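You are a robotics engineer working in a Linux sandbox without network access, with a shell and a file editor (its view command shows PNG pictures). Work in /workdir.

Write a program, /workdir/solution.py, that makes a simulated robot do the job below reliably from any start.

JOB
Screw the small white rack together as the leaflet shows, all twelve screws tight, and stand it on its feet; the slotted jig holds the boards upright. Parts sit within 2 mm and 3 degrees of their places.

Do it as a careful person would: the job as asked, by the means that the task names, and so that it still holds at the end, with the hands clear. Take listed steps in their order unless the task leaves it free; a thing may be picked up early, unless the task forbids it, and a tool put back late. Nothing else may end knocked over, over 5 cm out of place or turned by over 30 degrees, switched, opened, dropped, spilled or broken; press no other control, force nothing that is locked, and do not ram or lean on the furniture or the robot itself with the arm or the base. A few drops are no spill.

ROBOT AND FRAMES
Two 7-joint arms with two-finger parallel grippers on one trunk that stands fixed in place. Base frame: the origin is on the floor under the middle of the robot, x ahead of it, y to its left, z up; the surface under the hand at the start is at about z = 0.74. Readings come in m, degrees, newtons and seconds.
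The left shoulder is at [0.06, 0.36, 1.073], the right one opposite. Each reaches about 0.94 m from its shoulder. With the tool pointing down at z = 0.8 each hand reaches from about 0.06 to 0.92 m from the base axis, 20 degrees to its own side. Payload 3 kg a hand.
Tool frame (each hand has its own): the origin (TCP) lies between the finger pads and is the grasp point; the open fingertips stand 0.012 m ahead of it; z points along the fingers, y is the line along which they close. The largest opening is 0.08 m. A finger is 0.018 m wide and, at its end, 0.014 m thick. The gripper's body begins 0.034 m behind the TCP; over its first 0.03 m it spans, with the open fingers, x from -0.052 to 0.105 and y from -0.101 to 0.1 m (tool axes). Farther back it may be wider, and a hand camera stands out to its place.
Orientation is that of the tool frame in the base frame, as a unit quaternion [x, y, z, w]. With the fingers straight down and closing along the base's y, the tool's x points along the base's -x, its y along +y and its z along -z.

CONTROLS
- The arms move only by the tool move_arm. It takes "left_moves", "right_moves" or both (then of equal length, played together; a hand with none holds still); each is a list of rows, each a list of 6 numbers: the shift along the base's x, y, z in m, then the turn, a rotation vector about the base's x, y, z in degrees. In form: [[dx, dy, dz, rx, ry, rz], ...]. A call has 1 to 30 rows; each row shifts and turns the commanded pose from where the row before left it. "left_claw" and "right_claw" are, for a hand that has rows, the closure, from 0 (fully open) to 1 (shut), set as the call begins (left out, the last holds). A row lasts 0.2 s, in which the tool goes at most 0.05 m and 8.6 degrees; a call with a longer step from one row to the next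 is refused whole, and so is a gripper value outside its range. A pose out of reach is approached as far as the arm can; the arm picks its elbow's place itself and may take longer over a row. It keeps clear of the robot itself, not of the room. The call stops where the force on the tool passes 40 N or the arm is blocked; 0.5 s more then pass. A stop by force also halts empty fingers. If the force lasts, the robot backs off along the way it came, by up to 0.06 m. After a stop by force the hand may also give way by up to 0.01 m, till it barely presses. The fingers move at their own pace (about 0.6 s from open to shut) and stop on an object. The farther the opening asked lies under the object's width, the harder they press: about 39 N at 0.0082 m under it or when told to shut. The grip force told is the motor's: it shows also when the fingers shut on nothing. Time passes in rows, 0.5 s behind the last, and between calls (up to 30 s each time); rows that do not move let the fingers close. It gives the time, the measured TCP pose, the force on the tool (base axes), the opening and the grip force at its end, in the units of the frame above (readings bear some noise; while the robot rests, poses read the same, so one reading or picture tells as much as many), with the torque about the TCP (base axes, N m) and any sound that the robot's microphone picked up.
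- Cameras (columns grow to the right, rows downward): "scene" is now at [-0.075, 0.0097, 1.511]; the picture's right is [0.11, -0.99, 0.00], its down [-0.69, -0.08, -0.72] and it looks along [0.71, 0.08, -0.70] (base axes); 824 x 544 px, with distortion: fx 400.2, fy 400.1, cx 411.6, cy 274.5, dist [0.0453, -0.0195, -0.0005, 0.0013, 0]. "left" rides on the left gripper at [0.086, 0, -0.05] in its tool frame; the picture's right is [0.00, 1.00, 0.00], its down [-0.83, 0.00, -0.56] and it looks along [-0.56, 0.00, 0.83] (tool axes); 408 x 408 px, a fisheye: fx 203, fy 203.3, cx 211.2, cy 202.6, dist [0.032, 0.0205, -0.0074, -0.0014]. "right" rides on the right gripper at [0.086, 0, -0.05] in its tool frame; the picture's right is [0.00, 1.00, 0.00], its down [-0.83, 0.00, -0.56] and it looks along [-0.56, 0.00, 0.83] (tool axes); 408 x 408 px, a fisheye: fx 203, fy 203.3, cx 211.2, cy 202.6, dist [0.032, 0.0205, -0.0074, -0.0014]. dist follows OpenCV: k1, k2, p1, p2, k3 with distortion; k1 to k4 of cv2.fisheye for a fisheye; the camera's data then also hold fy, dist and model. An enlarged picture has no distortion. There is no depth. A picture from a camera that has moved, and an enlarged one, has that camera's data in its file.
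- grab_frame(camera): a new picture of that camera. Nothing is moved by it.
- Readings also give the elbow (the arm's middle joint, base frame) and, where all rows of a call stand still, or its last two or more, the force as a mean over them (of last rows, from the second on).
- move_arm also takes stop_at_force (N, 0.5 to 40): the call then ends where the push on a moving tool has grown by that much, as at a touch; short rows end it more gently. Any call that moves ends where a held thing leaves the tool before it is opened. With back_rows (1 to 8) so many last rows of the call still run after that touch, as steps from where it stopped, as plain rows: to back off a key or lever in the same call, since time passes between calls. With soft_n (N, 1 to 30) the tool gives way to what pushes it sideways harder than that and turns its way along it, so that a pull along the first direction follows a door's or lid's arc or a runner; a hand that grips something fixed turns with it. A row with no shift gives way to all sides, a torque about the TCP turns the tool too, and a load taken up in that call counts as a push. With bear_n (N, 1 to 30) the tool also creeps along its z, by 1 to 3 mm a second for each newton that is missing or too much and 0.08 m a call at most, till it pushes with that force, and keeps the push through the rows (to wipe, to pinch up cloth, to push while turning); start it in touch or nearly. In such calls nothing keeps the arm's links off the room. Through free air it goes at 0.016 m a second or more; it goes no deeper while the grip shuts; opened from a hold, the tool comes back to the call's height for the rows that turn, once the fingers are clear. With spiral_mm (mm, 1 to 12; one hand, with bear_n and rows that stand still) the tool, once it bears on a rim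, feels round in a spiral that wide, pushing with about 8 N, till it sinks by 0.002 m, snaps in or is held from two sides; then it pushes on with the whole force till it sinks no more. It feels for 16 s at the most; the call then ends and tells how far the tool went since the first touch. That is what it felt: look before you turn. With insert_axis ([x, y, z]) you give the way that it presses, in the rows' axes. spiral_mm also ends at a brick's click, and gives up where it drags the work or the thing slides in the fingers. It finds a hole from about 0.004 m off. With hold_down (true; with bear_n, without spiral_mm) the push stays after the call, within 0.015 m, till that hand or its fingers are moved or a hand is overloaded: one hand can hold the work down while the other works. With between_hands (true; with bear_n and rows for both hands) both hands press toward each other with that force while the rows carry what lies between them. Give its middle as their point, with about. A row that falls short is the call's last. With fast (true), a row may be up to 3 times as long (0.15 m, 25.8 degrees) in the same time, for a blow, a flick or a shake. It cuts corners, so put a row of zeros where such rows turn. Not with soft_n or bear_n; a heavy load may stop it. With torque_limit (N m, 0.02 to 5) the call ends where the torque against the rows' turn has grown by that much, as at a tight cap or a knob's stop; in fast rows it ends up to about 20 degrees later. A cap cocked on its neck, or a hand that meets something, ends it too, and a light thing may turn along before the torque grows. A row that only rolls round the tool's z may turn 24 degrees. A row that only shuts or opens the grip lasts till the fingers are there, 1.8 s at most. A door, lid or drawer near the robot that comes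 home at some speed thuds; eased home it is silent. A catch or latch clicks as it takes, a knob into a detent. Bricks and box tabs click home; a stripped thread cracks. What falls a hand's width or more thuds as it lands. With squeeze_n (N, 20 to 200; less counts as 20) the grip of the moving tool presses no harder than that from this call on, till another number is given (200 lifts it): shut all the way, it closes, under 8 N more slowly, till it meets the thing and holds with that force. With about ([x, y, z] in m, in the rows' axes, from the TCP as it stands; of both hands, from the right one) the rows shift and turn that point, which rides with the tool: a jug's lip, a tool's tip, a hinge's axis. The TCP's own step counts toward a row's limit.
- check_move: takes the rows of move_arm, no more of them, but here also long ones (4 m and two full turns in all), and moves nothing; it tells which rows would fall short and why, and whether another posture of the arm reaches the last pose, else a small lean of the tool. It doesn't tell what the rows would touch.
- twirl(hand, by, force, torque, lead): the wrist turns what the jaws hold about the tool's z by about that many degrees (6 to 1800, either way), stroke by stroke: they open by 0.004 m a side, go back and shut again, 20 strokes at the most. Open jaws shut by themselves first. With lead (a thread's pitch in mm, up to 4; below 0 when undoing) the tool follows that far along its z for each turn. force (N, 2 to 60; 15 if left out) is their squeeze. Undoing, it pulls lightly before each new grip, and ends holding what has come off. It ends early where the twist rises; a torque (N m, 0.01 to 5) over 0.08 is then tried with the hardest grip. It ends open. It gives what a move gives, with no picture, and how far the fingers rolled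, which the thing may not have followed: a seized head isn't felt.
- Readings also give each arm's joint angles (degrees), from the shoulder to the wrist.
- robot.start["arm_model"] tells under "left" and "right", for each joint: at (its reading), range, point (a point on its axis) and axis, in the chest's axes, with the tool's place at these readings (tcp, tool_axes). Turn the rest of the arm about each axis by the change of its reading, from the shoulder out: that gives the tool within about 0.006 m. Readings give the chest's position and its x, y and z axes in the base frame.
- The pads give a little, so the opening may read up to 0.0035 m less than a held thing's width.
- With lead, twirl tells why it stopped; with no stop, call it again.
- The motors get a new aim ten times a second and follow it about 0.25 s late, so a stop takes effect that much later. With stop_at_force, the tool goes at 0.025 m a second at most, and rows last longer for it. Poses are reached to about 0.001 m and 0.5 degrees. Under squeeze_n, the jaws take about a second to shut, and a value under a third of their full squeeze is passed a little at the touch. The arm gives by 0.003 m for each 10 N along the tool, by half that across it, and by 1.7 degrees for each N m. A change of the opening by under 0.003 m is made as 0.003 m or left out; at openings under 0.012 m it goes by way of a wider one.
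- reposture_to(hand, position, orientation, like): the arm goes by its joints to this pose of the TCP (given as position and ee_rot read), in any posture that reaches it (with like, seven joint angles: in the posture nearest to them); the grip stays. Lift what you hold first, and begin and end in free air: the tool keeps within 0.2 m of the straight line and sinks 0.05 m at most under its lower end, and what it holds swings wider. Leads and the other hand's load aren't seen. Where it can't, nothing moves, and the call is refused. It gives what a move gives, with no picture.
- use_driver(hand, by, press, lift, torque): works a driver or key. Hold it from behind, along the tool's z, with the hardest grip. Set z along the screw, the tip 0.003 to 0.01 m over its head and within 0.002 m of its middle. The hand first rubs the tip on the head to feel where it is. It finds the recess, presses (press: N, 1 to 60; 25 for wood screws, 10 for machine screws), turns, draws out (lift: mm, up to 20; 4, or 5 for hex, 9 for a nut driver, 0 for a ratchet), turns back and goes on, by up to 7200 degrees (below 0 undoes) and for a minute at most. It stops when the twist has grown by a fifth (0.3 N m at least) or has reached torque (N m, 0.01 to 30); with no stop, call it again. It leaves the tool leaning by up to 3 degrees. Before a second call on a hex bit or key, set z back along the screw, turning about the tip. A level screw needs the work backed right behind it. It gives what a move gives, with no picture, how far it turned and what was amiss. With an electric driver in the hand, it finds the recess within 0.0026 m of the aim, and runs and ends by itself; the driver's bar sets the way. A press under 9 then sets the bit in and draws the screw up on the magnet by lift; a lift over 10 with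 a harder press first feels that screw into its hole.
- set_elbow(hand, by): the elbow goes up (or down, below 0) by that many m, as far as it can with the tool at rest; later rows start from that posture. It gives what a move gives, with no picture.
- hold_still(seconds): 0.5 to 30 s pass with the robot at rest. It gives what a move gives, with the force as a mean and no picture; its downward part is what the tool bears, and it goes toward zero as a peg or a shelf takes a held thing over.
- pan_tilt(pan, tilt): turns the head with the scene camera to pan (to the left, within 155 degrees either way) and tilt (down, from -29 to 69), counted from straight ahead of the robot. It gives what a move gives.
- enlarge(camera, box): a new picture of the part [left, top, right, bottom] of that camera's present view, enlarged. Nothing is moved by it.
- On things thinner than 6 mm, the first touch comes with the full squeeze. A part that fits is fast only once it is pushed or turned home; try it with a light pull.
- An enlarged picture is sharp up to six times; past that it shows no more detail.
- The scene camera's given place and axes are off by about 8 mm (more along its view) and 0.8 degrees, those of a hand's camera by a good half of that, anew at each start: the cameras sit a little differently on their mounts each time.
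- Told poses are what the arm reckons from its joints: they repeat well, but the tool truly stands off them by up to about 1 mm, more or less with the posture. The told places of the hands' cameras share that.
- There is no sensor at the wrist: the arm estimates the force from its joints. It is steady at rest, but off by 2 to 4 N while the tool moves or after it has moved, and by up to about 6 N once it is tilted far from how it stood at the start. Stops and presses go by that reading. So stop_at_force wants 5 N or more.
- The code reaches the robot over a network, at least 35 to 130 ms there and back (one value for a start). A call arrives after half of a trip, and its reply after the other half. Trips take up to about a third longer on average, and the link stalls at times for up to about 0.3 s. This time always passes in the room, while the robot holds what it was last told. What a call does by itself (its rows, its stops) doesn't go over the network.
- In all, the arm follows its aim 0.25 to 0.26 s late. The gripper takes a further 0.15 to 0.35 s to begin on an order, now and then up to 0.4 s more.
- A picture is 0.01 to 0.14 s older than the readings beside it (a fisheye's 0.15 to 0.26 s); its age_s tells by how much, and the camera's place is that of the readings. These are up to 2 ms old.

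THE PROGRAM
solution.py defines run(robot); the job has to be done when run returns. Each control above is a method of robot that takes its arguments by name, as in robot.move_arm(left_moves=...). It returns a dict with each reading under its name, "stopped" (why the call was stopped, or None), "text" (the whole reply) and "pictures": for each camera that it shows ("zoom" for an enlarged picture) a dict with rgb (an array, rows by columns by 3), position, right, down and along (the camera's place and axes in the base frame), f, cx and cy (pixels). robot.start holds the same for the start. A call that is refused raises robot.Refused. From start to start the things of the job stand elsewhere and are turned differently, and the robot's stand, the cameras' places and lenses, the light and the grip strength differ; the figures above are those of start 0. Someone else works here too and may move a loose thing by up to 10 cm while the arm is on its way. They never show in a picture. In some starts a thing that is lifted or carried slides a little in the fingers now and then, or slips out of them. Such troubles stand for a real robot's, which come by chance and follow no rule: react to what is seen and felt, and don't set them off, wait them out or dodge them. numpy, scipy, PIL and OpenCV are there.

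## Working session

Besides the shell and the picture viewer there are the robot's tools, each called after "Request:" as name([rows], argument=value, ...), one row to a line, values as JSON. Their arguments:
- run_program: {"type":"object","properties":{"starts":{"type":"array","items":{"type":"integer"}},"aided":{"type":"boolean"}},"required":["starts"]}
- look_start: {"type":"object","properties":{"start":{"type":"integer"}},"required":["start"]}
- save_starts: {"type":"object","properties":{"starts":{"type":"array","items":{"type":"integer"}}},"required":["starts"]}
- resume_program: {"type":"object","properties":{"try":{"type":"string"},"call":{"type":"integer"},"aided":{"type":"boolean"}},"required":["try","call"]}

Start 0 reads:
t: 0.0
left_position: [0.5063, 0.2304, 0.9798]
left_ee_rot: [0.0, 1.0, 0.0, -0.001]
left_ft_force: [0.0, 0.0, 0.0]
left_wrist_torque: [0.0, 0.0, 0.0]
left_grip_width: 0.08
left_finger_force: 0.1
left_joint angles: [11.2, -6.8, 5.0, 141.1, 0.8, 45.7, 15.6]
left_elbow: [0.1021, 0.344, 1.3961]
right_position: [0.5987, -0.2371, 1.0135]
right_ee_rot: [0.0, 1.0, 0.0, 0.0]
right_ft_force: [0.0, 0.0, 0.0]
right_wrist_torque: [0.0, 0.0, 0.0]
right_grip_width: 0.08
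right_finger_force: 0.0
right_joint angles: [8.2, 4.4, 4.7, 122.0, -0.5, 53.6, 13.2]
right_elbow: [0.1641, -0.3381, 1.3821]
chest position: [-0.0001, -0.0001, 1.0728]
chest axes: [[1.0, 0.0, 0.0], [0.0, 1.0, 0.0], [0.0, 0.0, 1.0]]
head pan, tilt: [6.2, 44.1]
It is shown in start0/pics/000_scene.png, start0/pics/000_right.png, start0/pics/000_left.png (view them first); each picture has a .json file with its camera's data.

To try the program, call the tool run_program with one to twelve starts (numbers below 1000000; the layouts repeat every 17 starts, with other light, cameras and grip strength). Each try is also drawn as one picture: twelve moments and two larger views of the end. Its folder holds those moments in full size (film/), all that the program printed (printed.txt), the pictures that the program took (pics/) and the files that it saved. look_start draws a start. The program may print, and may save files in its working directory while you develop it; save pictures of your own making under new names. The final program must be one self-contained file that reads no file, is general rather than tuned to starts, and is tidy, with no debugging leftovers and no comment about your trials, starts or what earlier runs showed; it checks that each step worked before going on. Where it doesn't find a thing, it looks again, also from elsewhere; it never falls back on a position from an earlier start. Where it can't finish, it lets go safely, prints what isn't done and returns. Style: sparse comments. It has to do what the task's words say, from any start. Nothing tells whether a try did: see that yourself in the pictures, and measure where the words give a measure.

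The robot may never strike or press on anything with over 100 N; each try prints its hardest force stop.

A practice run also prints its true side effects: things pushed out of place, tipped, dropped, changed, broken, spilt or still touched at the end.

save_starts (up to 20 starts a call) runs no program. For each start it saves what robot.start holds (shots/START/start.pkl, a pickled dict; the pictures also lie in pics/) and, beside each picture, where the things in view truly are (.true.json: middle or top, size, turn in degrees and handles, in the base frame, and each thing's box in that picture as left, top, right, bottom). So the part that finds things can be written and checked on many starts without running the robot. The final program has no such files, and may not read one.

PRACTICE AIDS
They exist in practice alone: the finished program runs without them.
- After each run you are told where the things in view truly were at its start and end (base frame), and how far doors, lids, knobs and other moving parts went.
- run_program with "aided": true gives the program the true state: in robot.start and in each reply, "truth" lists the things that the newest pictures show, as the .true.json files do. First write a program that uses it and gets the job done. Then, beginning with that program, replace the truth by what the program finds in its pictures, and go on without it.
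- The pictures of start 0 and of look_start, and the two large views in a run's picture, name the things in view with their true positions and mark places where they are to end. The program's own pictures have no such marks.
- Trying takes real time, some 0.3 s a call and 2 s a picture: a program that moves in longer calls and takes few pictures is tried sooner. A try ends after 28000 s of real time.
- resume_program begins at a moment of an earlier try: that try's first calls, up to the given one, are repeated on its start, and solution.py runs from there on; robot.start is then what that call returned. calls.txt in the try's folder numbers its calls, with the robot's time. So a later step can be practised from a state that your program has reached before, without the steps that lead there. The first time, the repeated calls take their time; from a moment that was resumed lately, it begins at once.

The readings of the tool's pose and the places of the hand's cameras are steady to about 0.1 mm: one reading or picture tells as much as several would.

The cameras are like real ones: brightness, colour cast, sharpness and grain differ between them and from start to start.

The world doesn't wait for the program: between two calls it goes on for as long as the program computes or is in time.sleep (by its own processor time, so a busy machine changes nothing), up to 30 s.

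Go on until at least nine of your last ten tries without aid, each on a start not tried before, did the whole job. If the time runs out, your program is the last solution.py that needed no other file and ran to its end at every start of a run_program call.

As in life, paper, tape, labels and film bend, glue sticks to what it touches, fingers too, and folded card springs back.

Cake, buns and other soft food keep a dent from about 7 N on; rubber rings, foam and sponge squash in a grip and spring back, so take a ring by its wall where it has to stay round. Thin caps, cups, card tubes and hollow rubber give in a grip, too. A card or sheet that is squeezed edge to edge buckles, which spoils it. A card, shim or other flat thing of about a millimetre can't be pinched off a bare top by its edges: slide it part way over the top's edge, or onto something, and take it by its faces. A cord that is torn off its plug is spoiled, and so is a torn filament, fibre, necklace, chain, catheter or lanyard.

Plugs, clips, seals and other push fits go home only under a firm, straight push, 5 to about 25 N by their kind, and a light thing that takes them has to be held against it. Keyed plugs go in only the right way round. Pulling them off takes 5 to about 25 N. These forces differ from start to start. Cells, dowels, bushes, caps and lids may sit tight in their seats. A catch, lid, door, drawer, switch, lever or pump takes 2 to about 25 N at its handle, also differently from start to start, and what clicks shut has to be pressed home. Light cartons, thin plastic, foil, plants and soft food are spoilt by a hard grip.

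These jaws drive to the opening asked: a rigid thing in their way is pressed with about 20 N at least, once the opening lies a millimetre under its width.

```bash
cd /workdir; ls -laR . | head -50; cat start0/pics/*.json; nproc; free -g; python3 -c "import cv2, scipy, numpy; print(cv2.__version__, scipy.__version__, numpy.__version__)"; python3 --version
```

```text
.:
total 16
drwxr-xr-x  4 agent agent 4096 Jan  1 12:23 .
drwxr-xr-x 22 root  root  4096 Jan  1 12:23 ..
drwxr-xr-x  2 agent agent 4096 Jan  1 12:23 pics
drwxr-xr-x  3 agent agent 4096 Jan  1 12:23 start0

./pics:
total 8
drwxr-xr-x 2 agent agent 4096 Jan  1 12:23 .
drwxr-xr-x 4 agent agent 4096 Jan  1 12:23 ..

./start0:
total 12
drwxr-xr-x 3 agent agent 4096 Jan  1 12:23 .
drwxr-xr-x 4 agent agent 4096 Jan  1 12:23 ..
drwxr-xr-x 2 agent agent 4096 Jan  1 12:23 pics

./start0/pics:
total 1124
drwxr-xr-x 2 agent agent   4096 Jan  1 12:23 .
drwxr-xr-x 3 agent agent   4096 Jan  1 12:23 ..
-rw-r--r-- 1 agent agent    272 Jan  1  1970 000_left.json
-rw-r--r-- 1 agent agent 214823 Jan  1  1970 000_left.png
-rw-r--r-- 1 agent agent    273 Jan  1  1970 000_right.json
-rw-r--r-- 1 agent agent 228294 Jan  1  1970 000_right.png
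-rw-r--r-- 1 agent agent    276 Jan  1  1970 000_scene.json
-rw-r--r-- 1 agent agent 681786 Jan  1  1970 000_scene.png
{"position": [0.4204, 0.2315, 1.0306], "right": [-0.0012, 1.0, -0.001], "down": [0.8274, 0.0016, 0.5616], "along": [0.5616, -0.0001, -0.8274], "f": 203.0, "cx": 211.2, "cy": 202.6, "fy": 203.3, "dist": [0.032, 0.0205, -0.0074, -0.0014], "model": "fisheye", "age_s": 0.236}{"position": [0.5129, -0.2372, 1.0641], "right": [-0.0009, 1.0, -0.002], "down": [0.8262, 0.0019, 0.5633], "along": [0.5633, -0.0012, -0.8262], "f": 203.0, "cx": 211.2, "cy": 202.6, "fy": 203.3, "dist": [0.032, 0.0205, -0.0074, -0.0014], "model": "fisheye", "age_s": 0.216}{"position": [-0.075, 0.0097, 1.511], "right": [0.1081, -0.9941, 0.0], "down": [-0.6916, -0.0752, -0.7183], "along": [0.7141, 0.0777, -0.6957], "f": 400.2, "cx": 411.6, "cy": 274.5, "fy": 400.1, "dist": [0.0453, -0.0195, -0.0005, 0.0013, 0], "model": "radial", "age_s": 0.043}2
               total        used        free      shared  buff/cache   available
Mem:               3           0           3           0           0           3
Swap:              0           0           0
4.12.0 1.16.1 2.3.5
Python 3.13.15
```

View /workdir/start0/pics/000_scene.png

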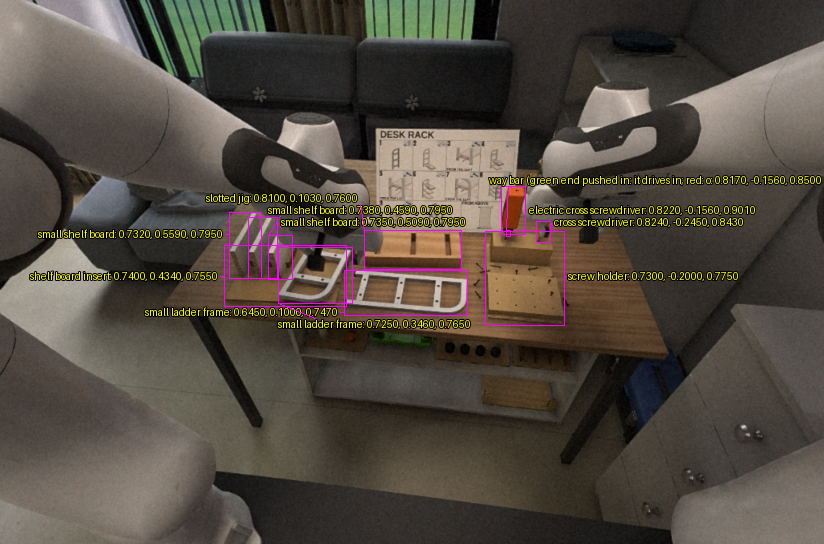

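View /workdir/start0/pics/000_right.png

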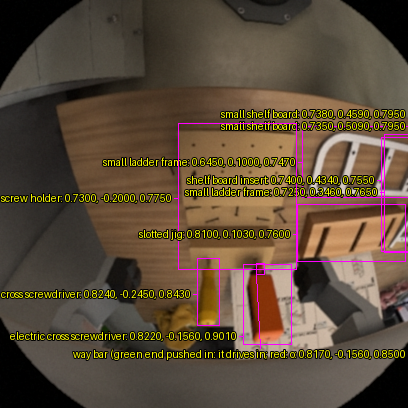

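View /workdir/start0/pics/000_left.png

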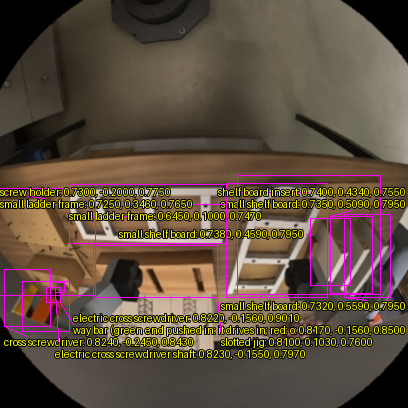

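Request:
save_starts(starts=[0,1,2,3,4,5,6,7,8,9,10,11,12,13,14,15,16])

```text
shots/0: start.pkl, pics/000_scene.true.json, pics/000_right.true.json, pics/000_left.true.json
shots/1: start.pkl, pics/000_scene.true.json, pics/000_right.true.json, pics/000_left.true.json
shots/2: start.pkl, pics/000_scene.true.json, pics/000_right.true.json, pics/000_left.true.json
shots/3: start.pkl, pics/000_scene.true.json, pics/000_right.true.json, pics/000_left.true.json
shots/4: start.pkl, pics/000_scene.true.json, pics/000_right.true.json, pics/000_left.true.json
shots/5: start.pkl, pics/000_scene.true.json, pics/000_right.true.json, pics/000_left.true.json
shots/6: start.pkl, pics/000_scene.true.json, pics/000_right.true.json, pics/000_left.true.json
shots/7: start.pkl, pics/000_scene.true.json, pics/000_right.true.json, pics/000_left.true.json
shots/8: start.pkl, pics/000_scene.true.json, pics/000_right.true.json, pics/000_left.true.json
shots/9: start.pkl, pics/000_scene.true.json, pics/000_right.true.json, pics/000_left.true.json
shots/10: start.pkl, pics/000_scene.true.json, pics/000_right.true.json, pics/000_left.true.json
shots/11: start.pkl, pics/000_scene.true.json, pics/000_right.true.json, pics/000_left.true.json
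shots/12: start.pkl, pics/000_scene.true.json, pics/000_right.true.json, pics/000_left.true.json
shots/13: start.pkl, pics/000_scene.true.json, pics/000_right.true.json, pics/000_left.true.json
shots/14: start.pkl, pics/000_scene.true.json, pics/000_right.true.json, pics/000_left.true.json
shots/15: start.pkl, pics/000_scene.true.json, pics/000_right.true.json, pics/000_left.true.json
shots/16: start.pkl, pics/000_scene.true.json, pics/000_right.true.json, pics/000_left.true.json
```

```bash
cd /workdir; cat > solution.py <<'EOF'
import numpy as np
def run(robot):
    print({k:v for k,v in robot.start.items() if k not in('pictures',)})
    r=robot.enlarge(camera='scene', box=[370,120,530,240])
    print(r['text'])
    r=robot.enlarge(camera='scene', box=[372,135,452,205])
    r=robot.enlarge(camera='scene', box=[445,135,525,205])
    r=robot.enlarge(camera='scene', box=[372,170,452,240])
    r=robot.enlarge(camera='scene', box=[445,170,525,240])
    r=robot.enlarge(camera='scene', box=[470,175,590,330])
    r=robot.enlarge(camera='scene', box=[340,220,480,325])
    r=robot.enlarge(camera='scene', box=[215,200,360,320])
    print({k:v for k,v in r['pictures']['zoom'].items() if k!='rgb'})
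EOF
```

```text
(no output)
```

Request:
run_program(starts=[0], aided=true)

```text
start 0: the program ran to its end; ended at 1 s after 8 calls; force stops 0; side effects: none; picture: runs/002_start0/film.png
truly, at the start (base frame, m): small ladder frame middle [0.645, 0.1, 0.747], turned -90.0 degrees; small shelf board middle [0.732, 0.559, 0.795], turned 3.0 degrees; small shelf board middle [0.735, 0.509, 0.795], turned 3.0 degrees; small shelf board middle [0.738, 0.459, 0.795], turned 3.0 degrees; small ladder frame middle [0.725, 0.346, 0.765], turned 174.0 degrees; electric cross screwdriver middle [0.822, -0.156, 0.901], turned -90.0 degrees; cross screwdriver middle [0.824, -0.245, 0.843], turned -90.0 degrees; way bar (green end pushed in: it drives in; red: o middle [0.817, -0.156, 0.85], slid to 0.005 (shut -0.005, open 0.005); screw holder middle [0.73, -0.2, 0.775], turned -90.0 degrees; electric cross screwdriver shaft middle [0.823, -0.155, 0.797], turned to -0.1 degrees (shut 0.0, open 360.0); shelf board insert middle [0.74, 0.434, 0.755], turned -87.0 degrees; slotted jig middle [0.81, 0.103, 0.76], turned -85.0 degrees
truly, at the end (base frame, m): small ladder frame middle [0.645, 0.1, 0.747], turned -90.0 degrees; small shelf board middle [0.732, 0.559, 0.795], turned 3.0 degrees; small shelf board middle [0.735, 0.509, 0.795], turned 3.0 degrees; small shelf board middle [0.738, 0.459, 0.795], turned 3.0 degrees; small ladder frame middle [0.725, 0.346, 0.765], turned 174.0 degrees; electric cross screwdriver middle [0.822, -0.156, 0.901], turned -90.0 degrees; cross screwdriver middle [0.824, -0.245, 0.843], turned -90.0 degrees; way bar (green end pushed in: it drives in; red: o middle [0.817, -0.156, 0.85], slid to 0.005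 (shut -0.005, open 0.005); screw holder middle [0.73, -0.2, 0.775], turned -90.0 degrees; electric cross screwdriver shaft middle [0.823, -0.155, 0.797], turned to -0.1 degrees (shut 0.0, open 360.0); shelf board insert middle [0.74, 0.434, 0.755], turned -87.0 degrees; slotted jig middle [0.81, 0.103, 0.76], turned -85.0 degrees
truly, parts that move: way bar (green end pushed in: it drives in; red: o slides from -5 (shut) to 5 (open) mm: 5 at the start, 5 to 5 on the way, 5 at the end; electric cross screwdriver shaft turns from 0 (shut) to 360 (open) degrees: -0.1 at the start, -0.1 to -0.1 on the way, -0.1 at the end
817, -0.156, 0.85], 'moves': 'slides', 'axis': [-1.0, 0.0, -0.01], 'now': 0.005, 'shut_open': [-0.005, 0.005]}, {'name': 'screw holder', 'centre': [0.73, -0.2, 0.775], 'size': [0.18, 0.29, 0.07], 'yaw': -90.0, 'tilt': 0, 'foot_top_z': [0.74, 0.81]}, {'name': 'electric cross screwdriver shaft', 'centre': [0.823, -0.155, 0.797], 'moves': 'turns', 'axis': [-0.01, -0.01, 1.0], 'pivot': [0.823, -0.155, 0.748], 'now': -0.1, 'shut_open': [0.0, 360.0]}, {'name': 'shelf board insert', 'centre': [0.74, 0.434, 0.755], 'size': [0.29, 0.33, 0.03], 'yaw': -87.0, 'tilt': 0, 'foot_top_z': [0.74, 0.77]}, {'name': 'slotted jig', 'centre': [0.81, 0.103, 0.76], 'size': [0.27, 0.12, 0.04], 'yaw': -85.0, 'tilt': 0, 'foot_top_z': [0.74, 0.78]}], 'arm_model': {'left': {'at': [11.19, -6.76, 4.98, 141.09, 0.82, 45.74, 15.59], 'range': [[-164.0, 164.0], [-99.0, 99.0], [-164.0, 164.0], [6.0, 174.0], [-164.0, 164.0], [-33.0, 179.0], [-209.0, 119.0]], 'point': [[0.06, 0.36, 0.0], [0.06, 0.36, 0.0], [0.0235, 0.3672, 0.3138], [0.1022, 0.3444, 0.3235], [0.4219, 0.2541, 0.114], [0.4219, 0.2541, 0.114], [0.5065, 0.2305, 0.0069]], 'axis': [[0.0, 0.0, -1.0], [0.1941, 0.981, 0.0], [0.1155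, -0.0229, -0.993], [0.278, 0.9605, 0.0102], [-0.6888, 0.1919, 0.6991], [0.2683, 0.9633, 0.0], [0.0016, -0.0004, 1.0]], 'slides': [False, False, False, False, False, False, False], 'tcp': [0.5064, 0.2305, -0.0931], 'tool_axes': [[-1.0, -0.0004, 0.0016], [-0.0004, 1.0, 0.0004], [-0.0016, 0.0004, -1.0]]}, 'right': {'at': [8.25, 4.4, 4.67, 122.0, -0.48, 53.61, 13.18], 'range': [[-164.0, 164.0], [-99.0, 99.0], [-164.0, 164.0], [6.0, 174.0], [-164.0, 164.0], [-33.0, 179.0], [-209.0, 119.0]], 'point': [[0.06, -0.36, 0.0], [0.06, -0.36, 0.0], [0.084, -0.3565, 0.3151], [0.1641, -0.3381, 0.3088], [0.513, -0.2571, 0.1474], [0.513, -0.2571, 0.1474], [0.5987, -0.2371, 0.0405]], 'axis': [[0.0, 0.0, 1.0], [-0.1435, 0.9897, 0.0], [0.0759, 0.011, 0.9971], [-0.2234, 0.9747, 0.0062], [0.7839, 0.1835, -0.5931], [-0.2283, 0.9736, -0.0005], [0.0004, -0.0005, -1.0]], 'slides': [False, False, False, False, False, False, False], 'tcp': [0.5987, -0.2371, -0.0595], 'tool_axes': [[-1.0, -0.0002, -0.0004], [-0.0002, 1.0, -0.0005], [0.0004, -0.0005, -1.0]]}}}
4.56 times; it has an f, cx and cy of its own
{'position': array([-0.075 ,  0.0097,  1.511 ]), 'right': array([ 0.1081, -0.9941,  0.    ]), 'down': array([-0.6916, -0.0752, -0.7183]), 'along': array([ 0.7141,  0.0777, -0.6957]), 'f': 1812.6, 'cx': 970.3, 'cy': 336.8, 'age_s': 0.025}
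```

```bash
cd /workdir; ls -R runs | head -50; cat runs/002_start0/printed.txt | head -c 5000; echo; cat shots/0/pics/000_scene.true.json
```

```text
runs:
002_start0

runs/002_start0:
calls.txt
film
film.png
pics
printed.txt
solution.py

runs/002_start0/film:
00_0s.png
01_0s.png
02_0s.png
03_0s.png
04_0s.png
05_0s.png
06_1s.png
07_1s.png
08_1s.png
09_1s.png
10_1s.png
11_1s.png

runs/002_start0/pics:
000_left.json
000_left.png
000_right.json
000_right.png
000_scene.json
000_scene.png
001_zoom.json
001_zoom.png
002_zoom.json
002_zoom.png
003_zoom.json
003_zoom.png
004_zoom.json
004_zoom.png
005_zoom.json
005_zoom.png
006_zoom.json
006_zoom.png
007_zoom.json
007_zoom.png
008_zoom.json
008_zoom.png
{'stopped': None, 'text': 't: 0.0\nleft_position: [0.5063, 0.2304, 0.9798]\nleft_ee_rot: [0.0, 1.0, 0.0, -0.001]\nleft_ft_force: [0.0, 0.0, 0.0]\nleft_wrist_torque: [0.0, 0.0, 0.0]\nleft_grip_width: 0.08\nleft_finger_force: 0.1\nleft_joint angles: [11.2, -6.8, 5.0, 141.1, 0.8, 45.7, 15.6]\nleft_elbow: [0.1021, 0.344, 1.3961]\nright_position: [0.5987, -0.2371, 1.0135]\nright_ee_rot: [0.0, 1.0, 0.0, 0.0]\nright_ft_force: [0.0, 0.0, 0.0]\nright_wrist_torque: [0.0, 0.0, 0.0]\nright_grip_width: 0.08\nright_finger_force: 0.0\nright_joint angles: [8.2, 4.4, 4.7, 122.0, -0.5, 53.6, 13.2]\nright_elbow: [0.1641, -0.3381, 1.3821]\nchest position: [-0.0001, -0.0001, 1.0728]\nchest axes: [[1.0, 0.0, 0.0], [0.0, 1.0, 0.0], [0.0, 0.0, 1.0]]\nhead pan, tilt: [6.2, 44.1]', 't': 0.0, 'left_position': [0.5063, 0.2304, 0.9798], 'left_ee_rot': [0.0, 1.0, 0.0, -0.001], 'left_ft_force': [0.0, 0.0, 0.0], 'left_wrist_torque': [0.0, 0.0, 0.0], 'left_grip_width': 0.08, 'left_finger_force': 0.1, 'left_joint angles': [11.2, -6.8, 5.0, 141.1, 0.8, 45.7, 15.6], 'left_elbow': [0.1021, 0.344, 1.3961], 'right_position':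 [0.5987, -0.2371, 1.0135], 'right_ee_rot': [0.0, 1.0, 0.0, 0.0], 'right_ft_force': [0.0, 0.0, 0.0], 'right_wrist_torque': [0.0, 0.0, 0.0], 'right_grip_width': 0.08, 'right_finger_force': 0.0, 'right_joint angles': [8.2, 4.4, 4.7, 122.0, -0.5, 53.6, 13.2], 'right_elbow': [0.1641, -0.3381, 1.3821], 'chest position': [-0.0001, -0.0001, 1.0728], 'chest axes': [[1.0, 0.0, 0.0], [0.0, 1.0, 0.0], [0.0, 0.0, 1.0]], 'head pan, tilt': [6.2, 44.1], 'truth': [{'name': 'small ladder frame', 'centre': [0.645, 0.1, 0.747], 'size': [0.31, 0.125, 0.014], 'yaw': -90.0, 'tilt': 0, 'foot_top_z': [0.74, 0.754]}, {'name': 'small shelf board', 'centre': [0.732, 0.559, 0.795], 'size': [0.17, 0.095, 0.014], 'yaw': 3.0, 'tilt': 90, 'foot_top_z': [0.748, 0.843]}, {'name': 'small shelf board', 'centre': [0.735, 0.509, 0.795], 'size': [0.17, 0.095, 0.014], 'yaw': 3.0, 'tilt': 90, 'foot_top_z': [0.748, 0.843]}, {'name': 'small shelf board', 'centre': [0.738, 0.459, 0.795], 'size': [0.17, 0.095, 0.014], 'yaw': 3.0, 'tilt': 90, 'foot_top_z': [0.748, 0.843]}, {'name': 'small ladder frame', 'centre': [0.725, 0.346, 0.765], 'size': [0.31, 0.125, 0.014], 'yaw': 174.0, 'tilt': 0, 'foot_top_z': [0.758, 0.772]}, {'name': 'electric cross screwdriver', 'centre': [0.822, -0.156, 0.901], 'size': [0.042, 0.042, 0.134], 'yaw': -90.0, 'tilt': 1, 'foot_top_z': [0.834, 0.968]}, {'name': 'cross screwdriver', 'centre': [0.824, -0.245, 0.843], 'size': [0.032, 0.028, 0.19], 'yaw': -90.0, 'tilt': 1, 'foot_top_z': [0.748, 0.938]}, {'name': 'way bar (green end pushed in: it drives in; red: o', 'centre': [0.817, -0.156, 0.85], 'moves': 'slides', 'axis': [-1.0, 0.0, -0.01], 'now': 0.005, 'shut_open': [-0.005, 0.005]}, {'name': 'screw holder', 'centre': [0.73, -0.2, 0.775], 'size': [0.18, 0.29, 0.07], 'yaw': -90.0, 'tilt': 0,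 'foot_top_z': [0.74, 0.81]}, {'name': 'electric cross screwdriver shaft', 'centre': [0.823, -0.155, 0.797], 'moves': 'turns', 'axis': [-0.01, -0.01, 1.0], 'pivot': [0.823, -0.155, 0.748], 'now': -0.1, 'shut_open': [0.0, 360.0]}, {'name': 'shelf board insert', 'centre': [0.74, 0.434, 0.755], 'size': [0.29, 0.33, 0.03], 'yaw': -87.0, 'tilt': 0, 'foot_top_z': [0.74, 0.77]}, {'name': 'slotted jig', 'centre': [0.81, 0.103, 0.76], 'size': [0.27, 0.12, 0.04], 'yaw': -85.0, 'tilt': 0, 'foot_top_z': [0.74, 0.78]}], 'arm_model': {'left': {'at': [11.19, -6.76, 4.98, 141.09, 0.82, 45.74, 15.59], 'range': [[-164.0, 164.0], [-99.0, 99.0], [-164.0, 164.0], [6.0, 174.0], [-164.0, 164.0], [-33.0, 179.0], [-209.0, 119.0]], 'point': [[0.06, 0.36, 0.0], [0.06, 0.36, 0.0], [0.0235, 0.3672, 0.3138], [0.1022, 0.3444, 0.3235], [0.4219, 0.2541, 0.114], [0.4219, 0.2541, 0.114], [0.5065, 0.2305, 0.0069]], 'axis': [[0.0, 0.0, -1.0], [0.1941, 0.981, 0.0], [0.1155, -0.0229, -0.993], [0.278, 0.9605, 0.0102], [-0.6888, 0.1919, 0.6991], [0.2683, 0.9633, 0.0], [0.0016, -0.0004, 1.0]], 'slides': [False, False, False, False, False, False, False], 'tcp': [0.5064, 0.2305, -0.0931], 'tool_axes': [[-1.0, -0.0004, 0.0016], [-0.0004, 1.0, 0.0004], [-0.0016, 0.0004, -1.0]]}, 'right': {'at': [8.25, 4.4, 4.67, 122.0, -0.48, 53.61, 13.18], 'range': [[-164.0, 164.0], [-99.0, 99.0], [-164.0, 164.0], [6.0, 174.0], [-164.0, 164.0], [-33.0, 179.0], [-209.0, 119.0]], 'point': [[0.06, -0.36, 0.0], [0.06, -0.36, 0.0], [0.084, -0.3565, 0.3151], [0.1641, -0.3381, 0.3088], [0.513, -0.2571, 0.1474], [0.513, -0.2571, 0.1474], [0.5987, -0.2371, 0.0405]], 'axis': [[0.0, 0.0, 1.0], [-0.1435, 0.9897, 0.0], [0.0759, 0.011, 0.9971], [-0.2234, 0.9747, 0.0062], [0.7839, 0.1835, -0.5931], [-0.2283, 0.9736, -0.0005], [0.0004, -0.0005, -1.0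]], 'slides': [False, False, False, False, False, False, False], 'tcp': [0.5987, -0.2371, -0.0595], 'tool_axes': [[-1.0, -0.0002, -0.0004], [-0.0002, 1.0, -0.0005], [0.0004, -0.0005, -1.0]]}}}
4.56 times; it has an f, cx and cy of its own
{'position': array([-0.075 ,  0.0097,  1.511 ]), 'right
{"time_s": 0.0, "things": [{"name": "small ladder frame", "centre": [0.645, 0.1, 0.747], "size": [0.31, 0.125, 0.014], "yaw": -90.0, "tilt": 0, "foot_top_z": [0.74, 0.754], "box": [344, 270, 467, 315]}, {"name": "small shelf board", "centre": [0.732, 0.559, 0.795], "size": [0.17, 0.095, 0.014], "yaw": 3.0, "tilt": 90, "foot_top_z": [0.748, 0.843], "box": [229, 212, 261, 278]}, {"name": "small shelf board", "centre": [0.735, 0.509, 0.795], "size": [0.17, 0.095, 0.014], "yaw": 3.0, "tilt": 90, "foot_top_z": [0.748, 0.843], "box": [248, 217, 277, 278]}, {"name": "small shelf board", "centre": [0.738, 0.459, 0.795], "size": [0.17, 0.095, 0.014], "yaw": 3.0, "tilt": 90, "foot_top_z": [0.748, 0.843], "box": [268, 235, 292, 279]}, {"name": "small ladder frame", "centre": [0.725, 0.346, 0.765], "size": [0.31, 0.125, 0.014], "yaw": 174.0, "tilt": 0, "foot_top_z": [0.758, 0.772], "box": [278, 247, 352, 303]}, {"name": "electric cross screwdriver", "centre": [0.822, -0.156, 0.901], "size": [0.042, 0.042, 0.134], "yaw": -90.0, "tilt": 1, "foot_top_z": [0.834, 0.968], "box": [501, 186, 525, 234]}, {"name": "cross screwdriver", "centre": [0.824, -0.245, 0.843], "size": [0.032, 0.028, 0.19], "yaw": -90.0, "tilt": 1, "foot_top_z": [0.748, 0.938], "box": [536, 221, 550, 242]}, {"name": "way bar (green end pushed in: it drives in; red: o", "centre": [0.817, -0.156, 0.85], "moves": "slides", "axis": [-1.0, 0.0, -0.01], "now": 0.005, "shut_open": [-0.005, 0.005], "box": [506, 230, 510, 236]}, {"name":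 "screw holder", "centre": [0.73, -0.2, 0.775], "size": [0.18, 0.29, 0.07], "yaw": -90.0, "tilt": 0, "foot_top_z": [0.74, 0.81], "box": [485, 231, 564, 325]}, {"name": "electric cross screwdriver shaft", "centre": [0.823, -0.155, 0.797], "moves": "turns", "axis": [-0.01, -0.01, 1.0], "pivot": [0.823, -0.155, 0.748], "now": -0.1, "shut_open": [0.0, 360.0]}, {"name": "shelf board insert", "centre": [0.74, 0.434, 0.755], "size": [0.29, 0.33, 0.03], "yaw": -87.0, "tilt": 0, "foot_top_z": [0.74, 0.77], "box": [224, 245, 346, 306]}, {"name": "slotted jig", "centre": [0.81, 0.103, 0.76], "size": [0.27, 0.12, 0.04], "yaw": -85.0, "tilt": 0, "foot_top_z": [0.74, 0.78], "box": [364, 230, 461, 269]}]}
```

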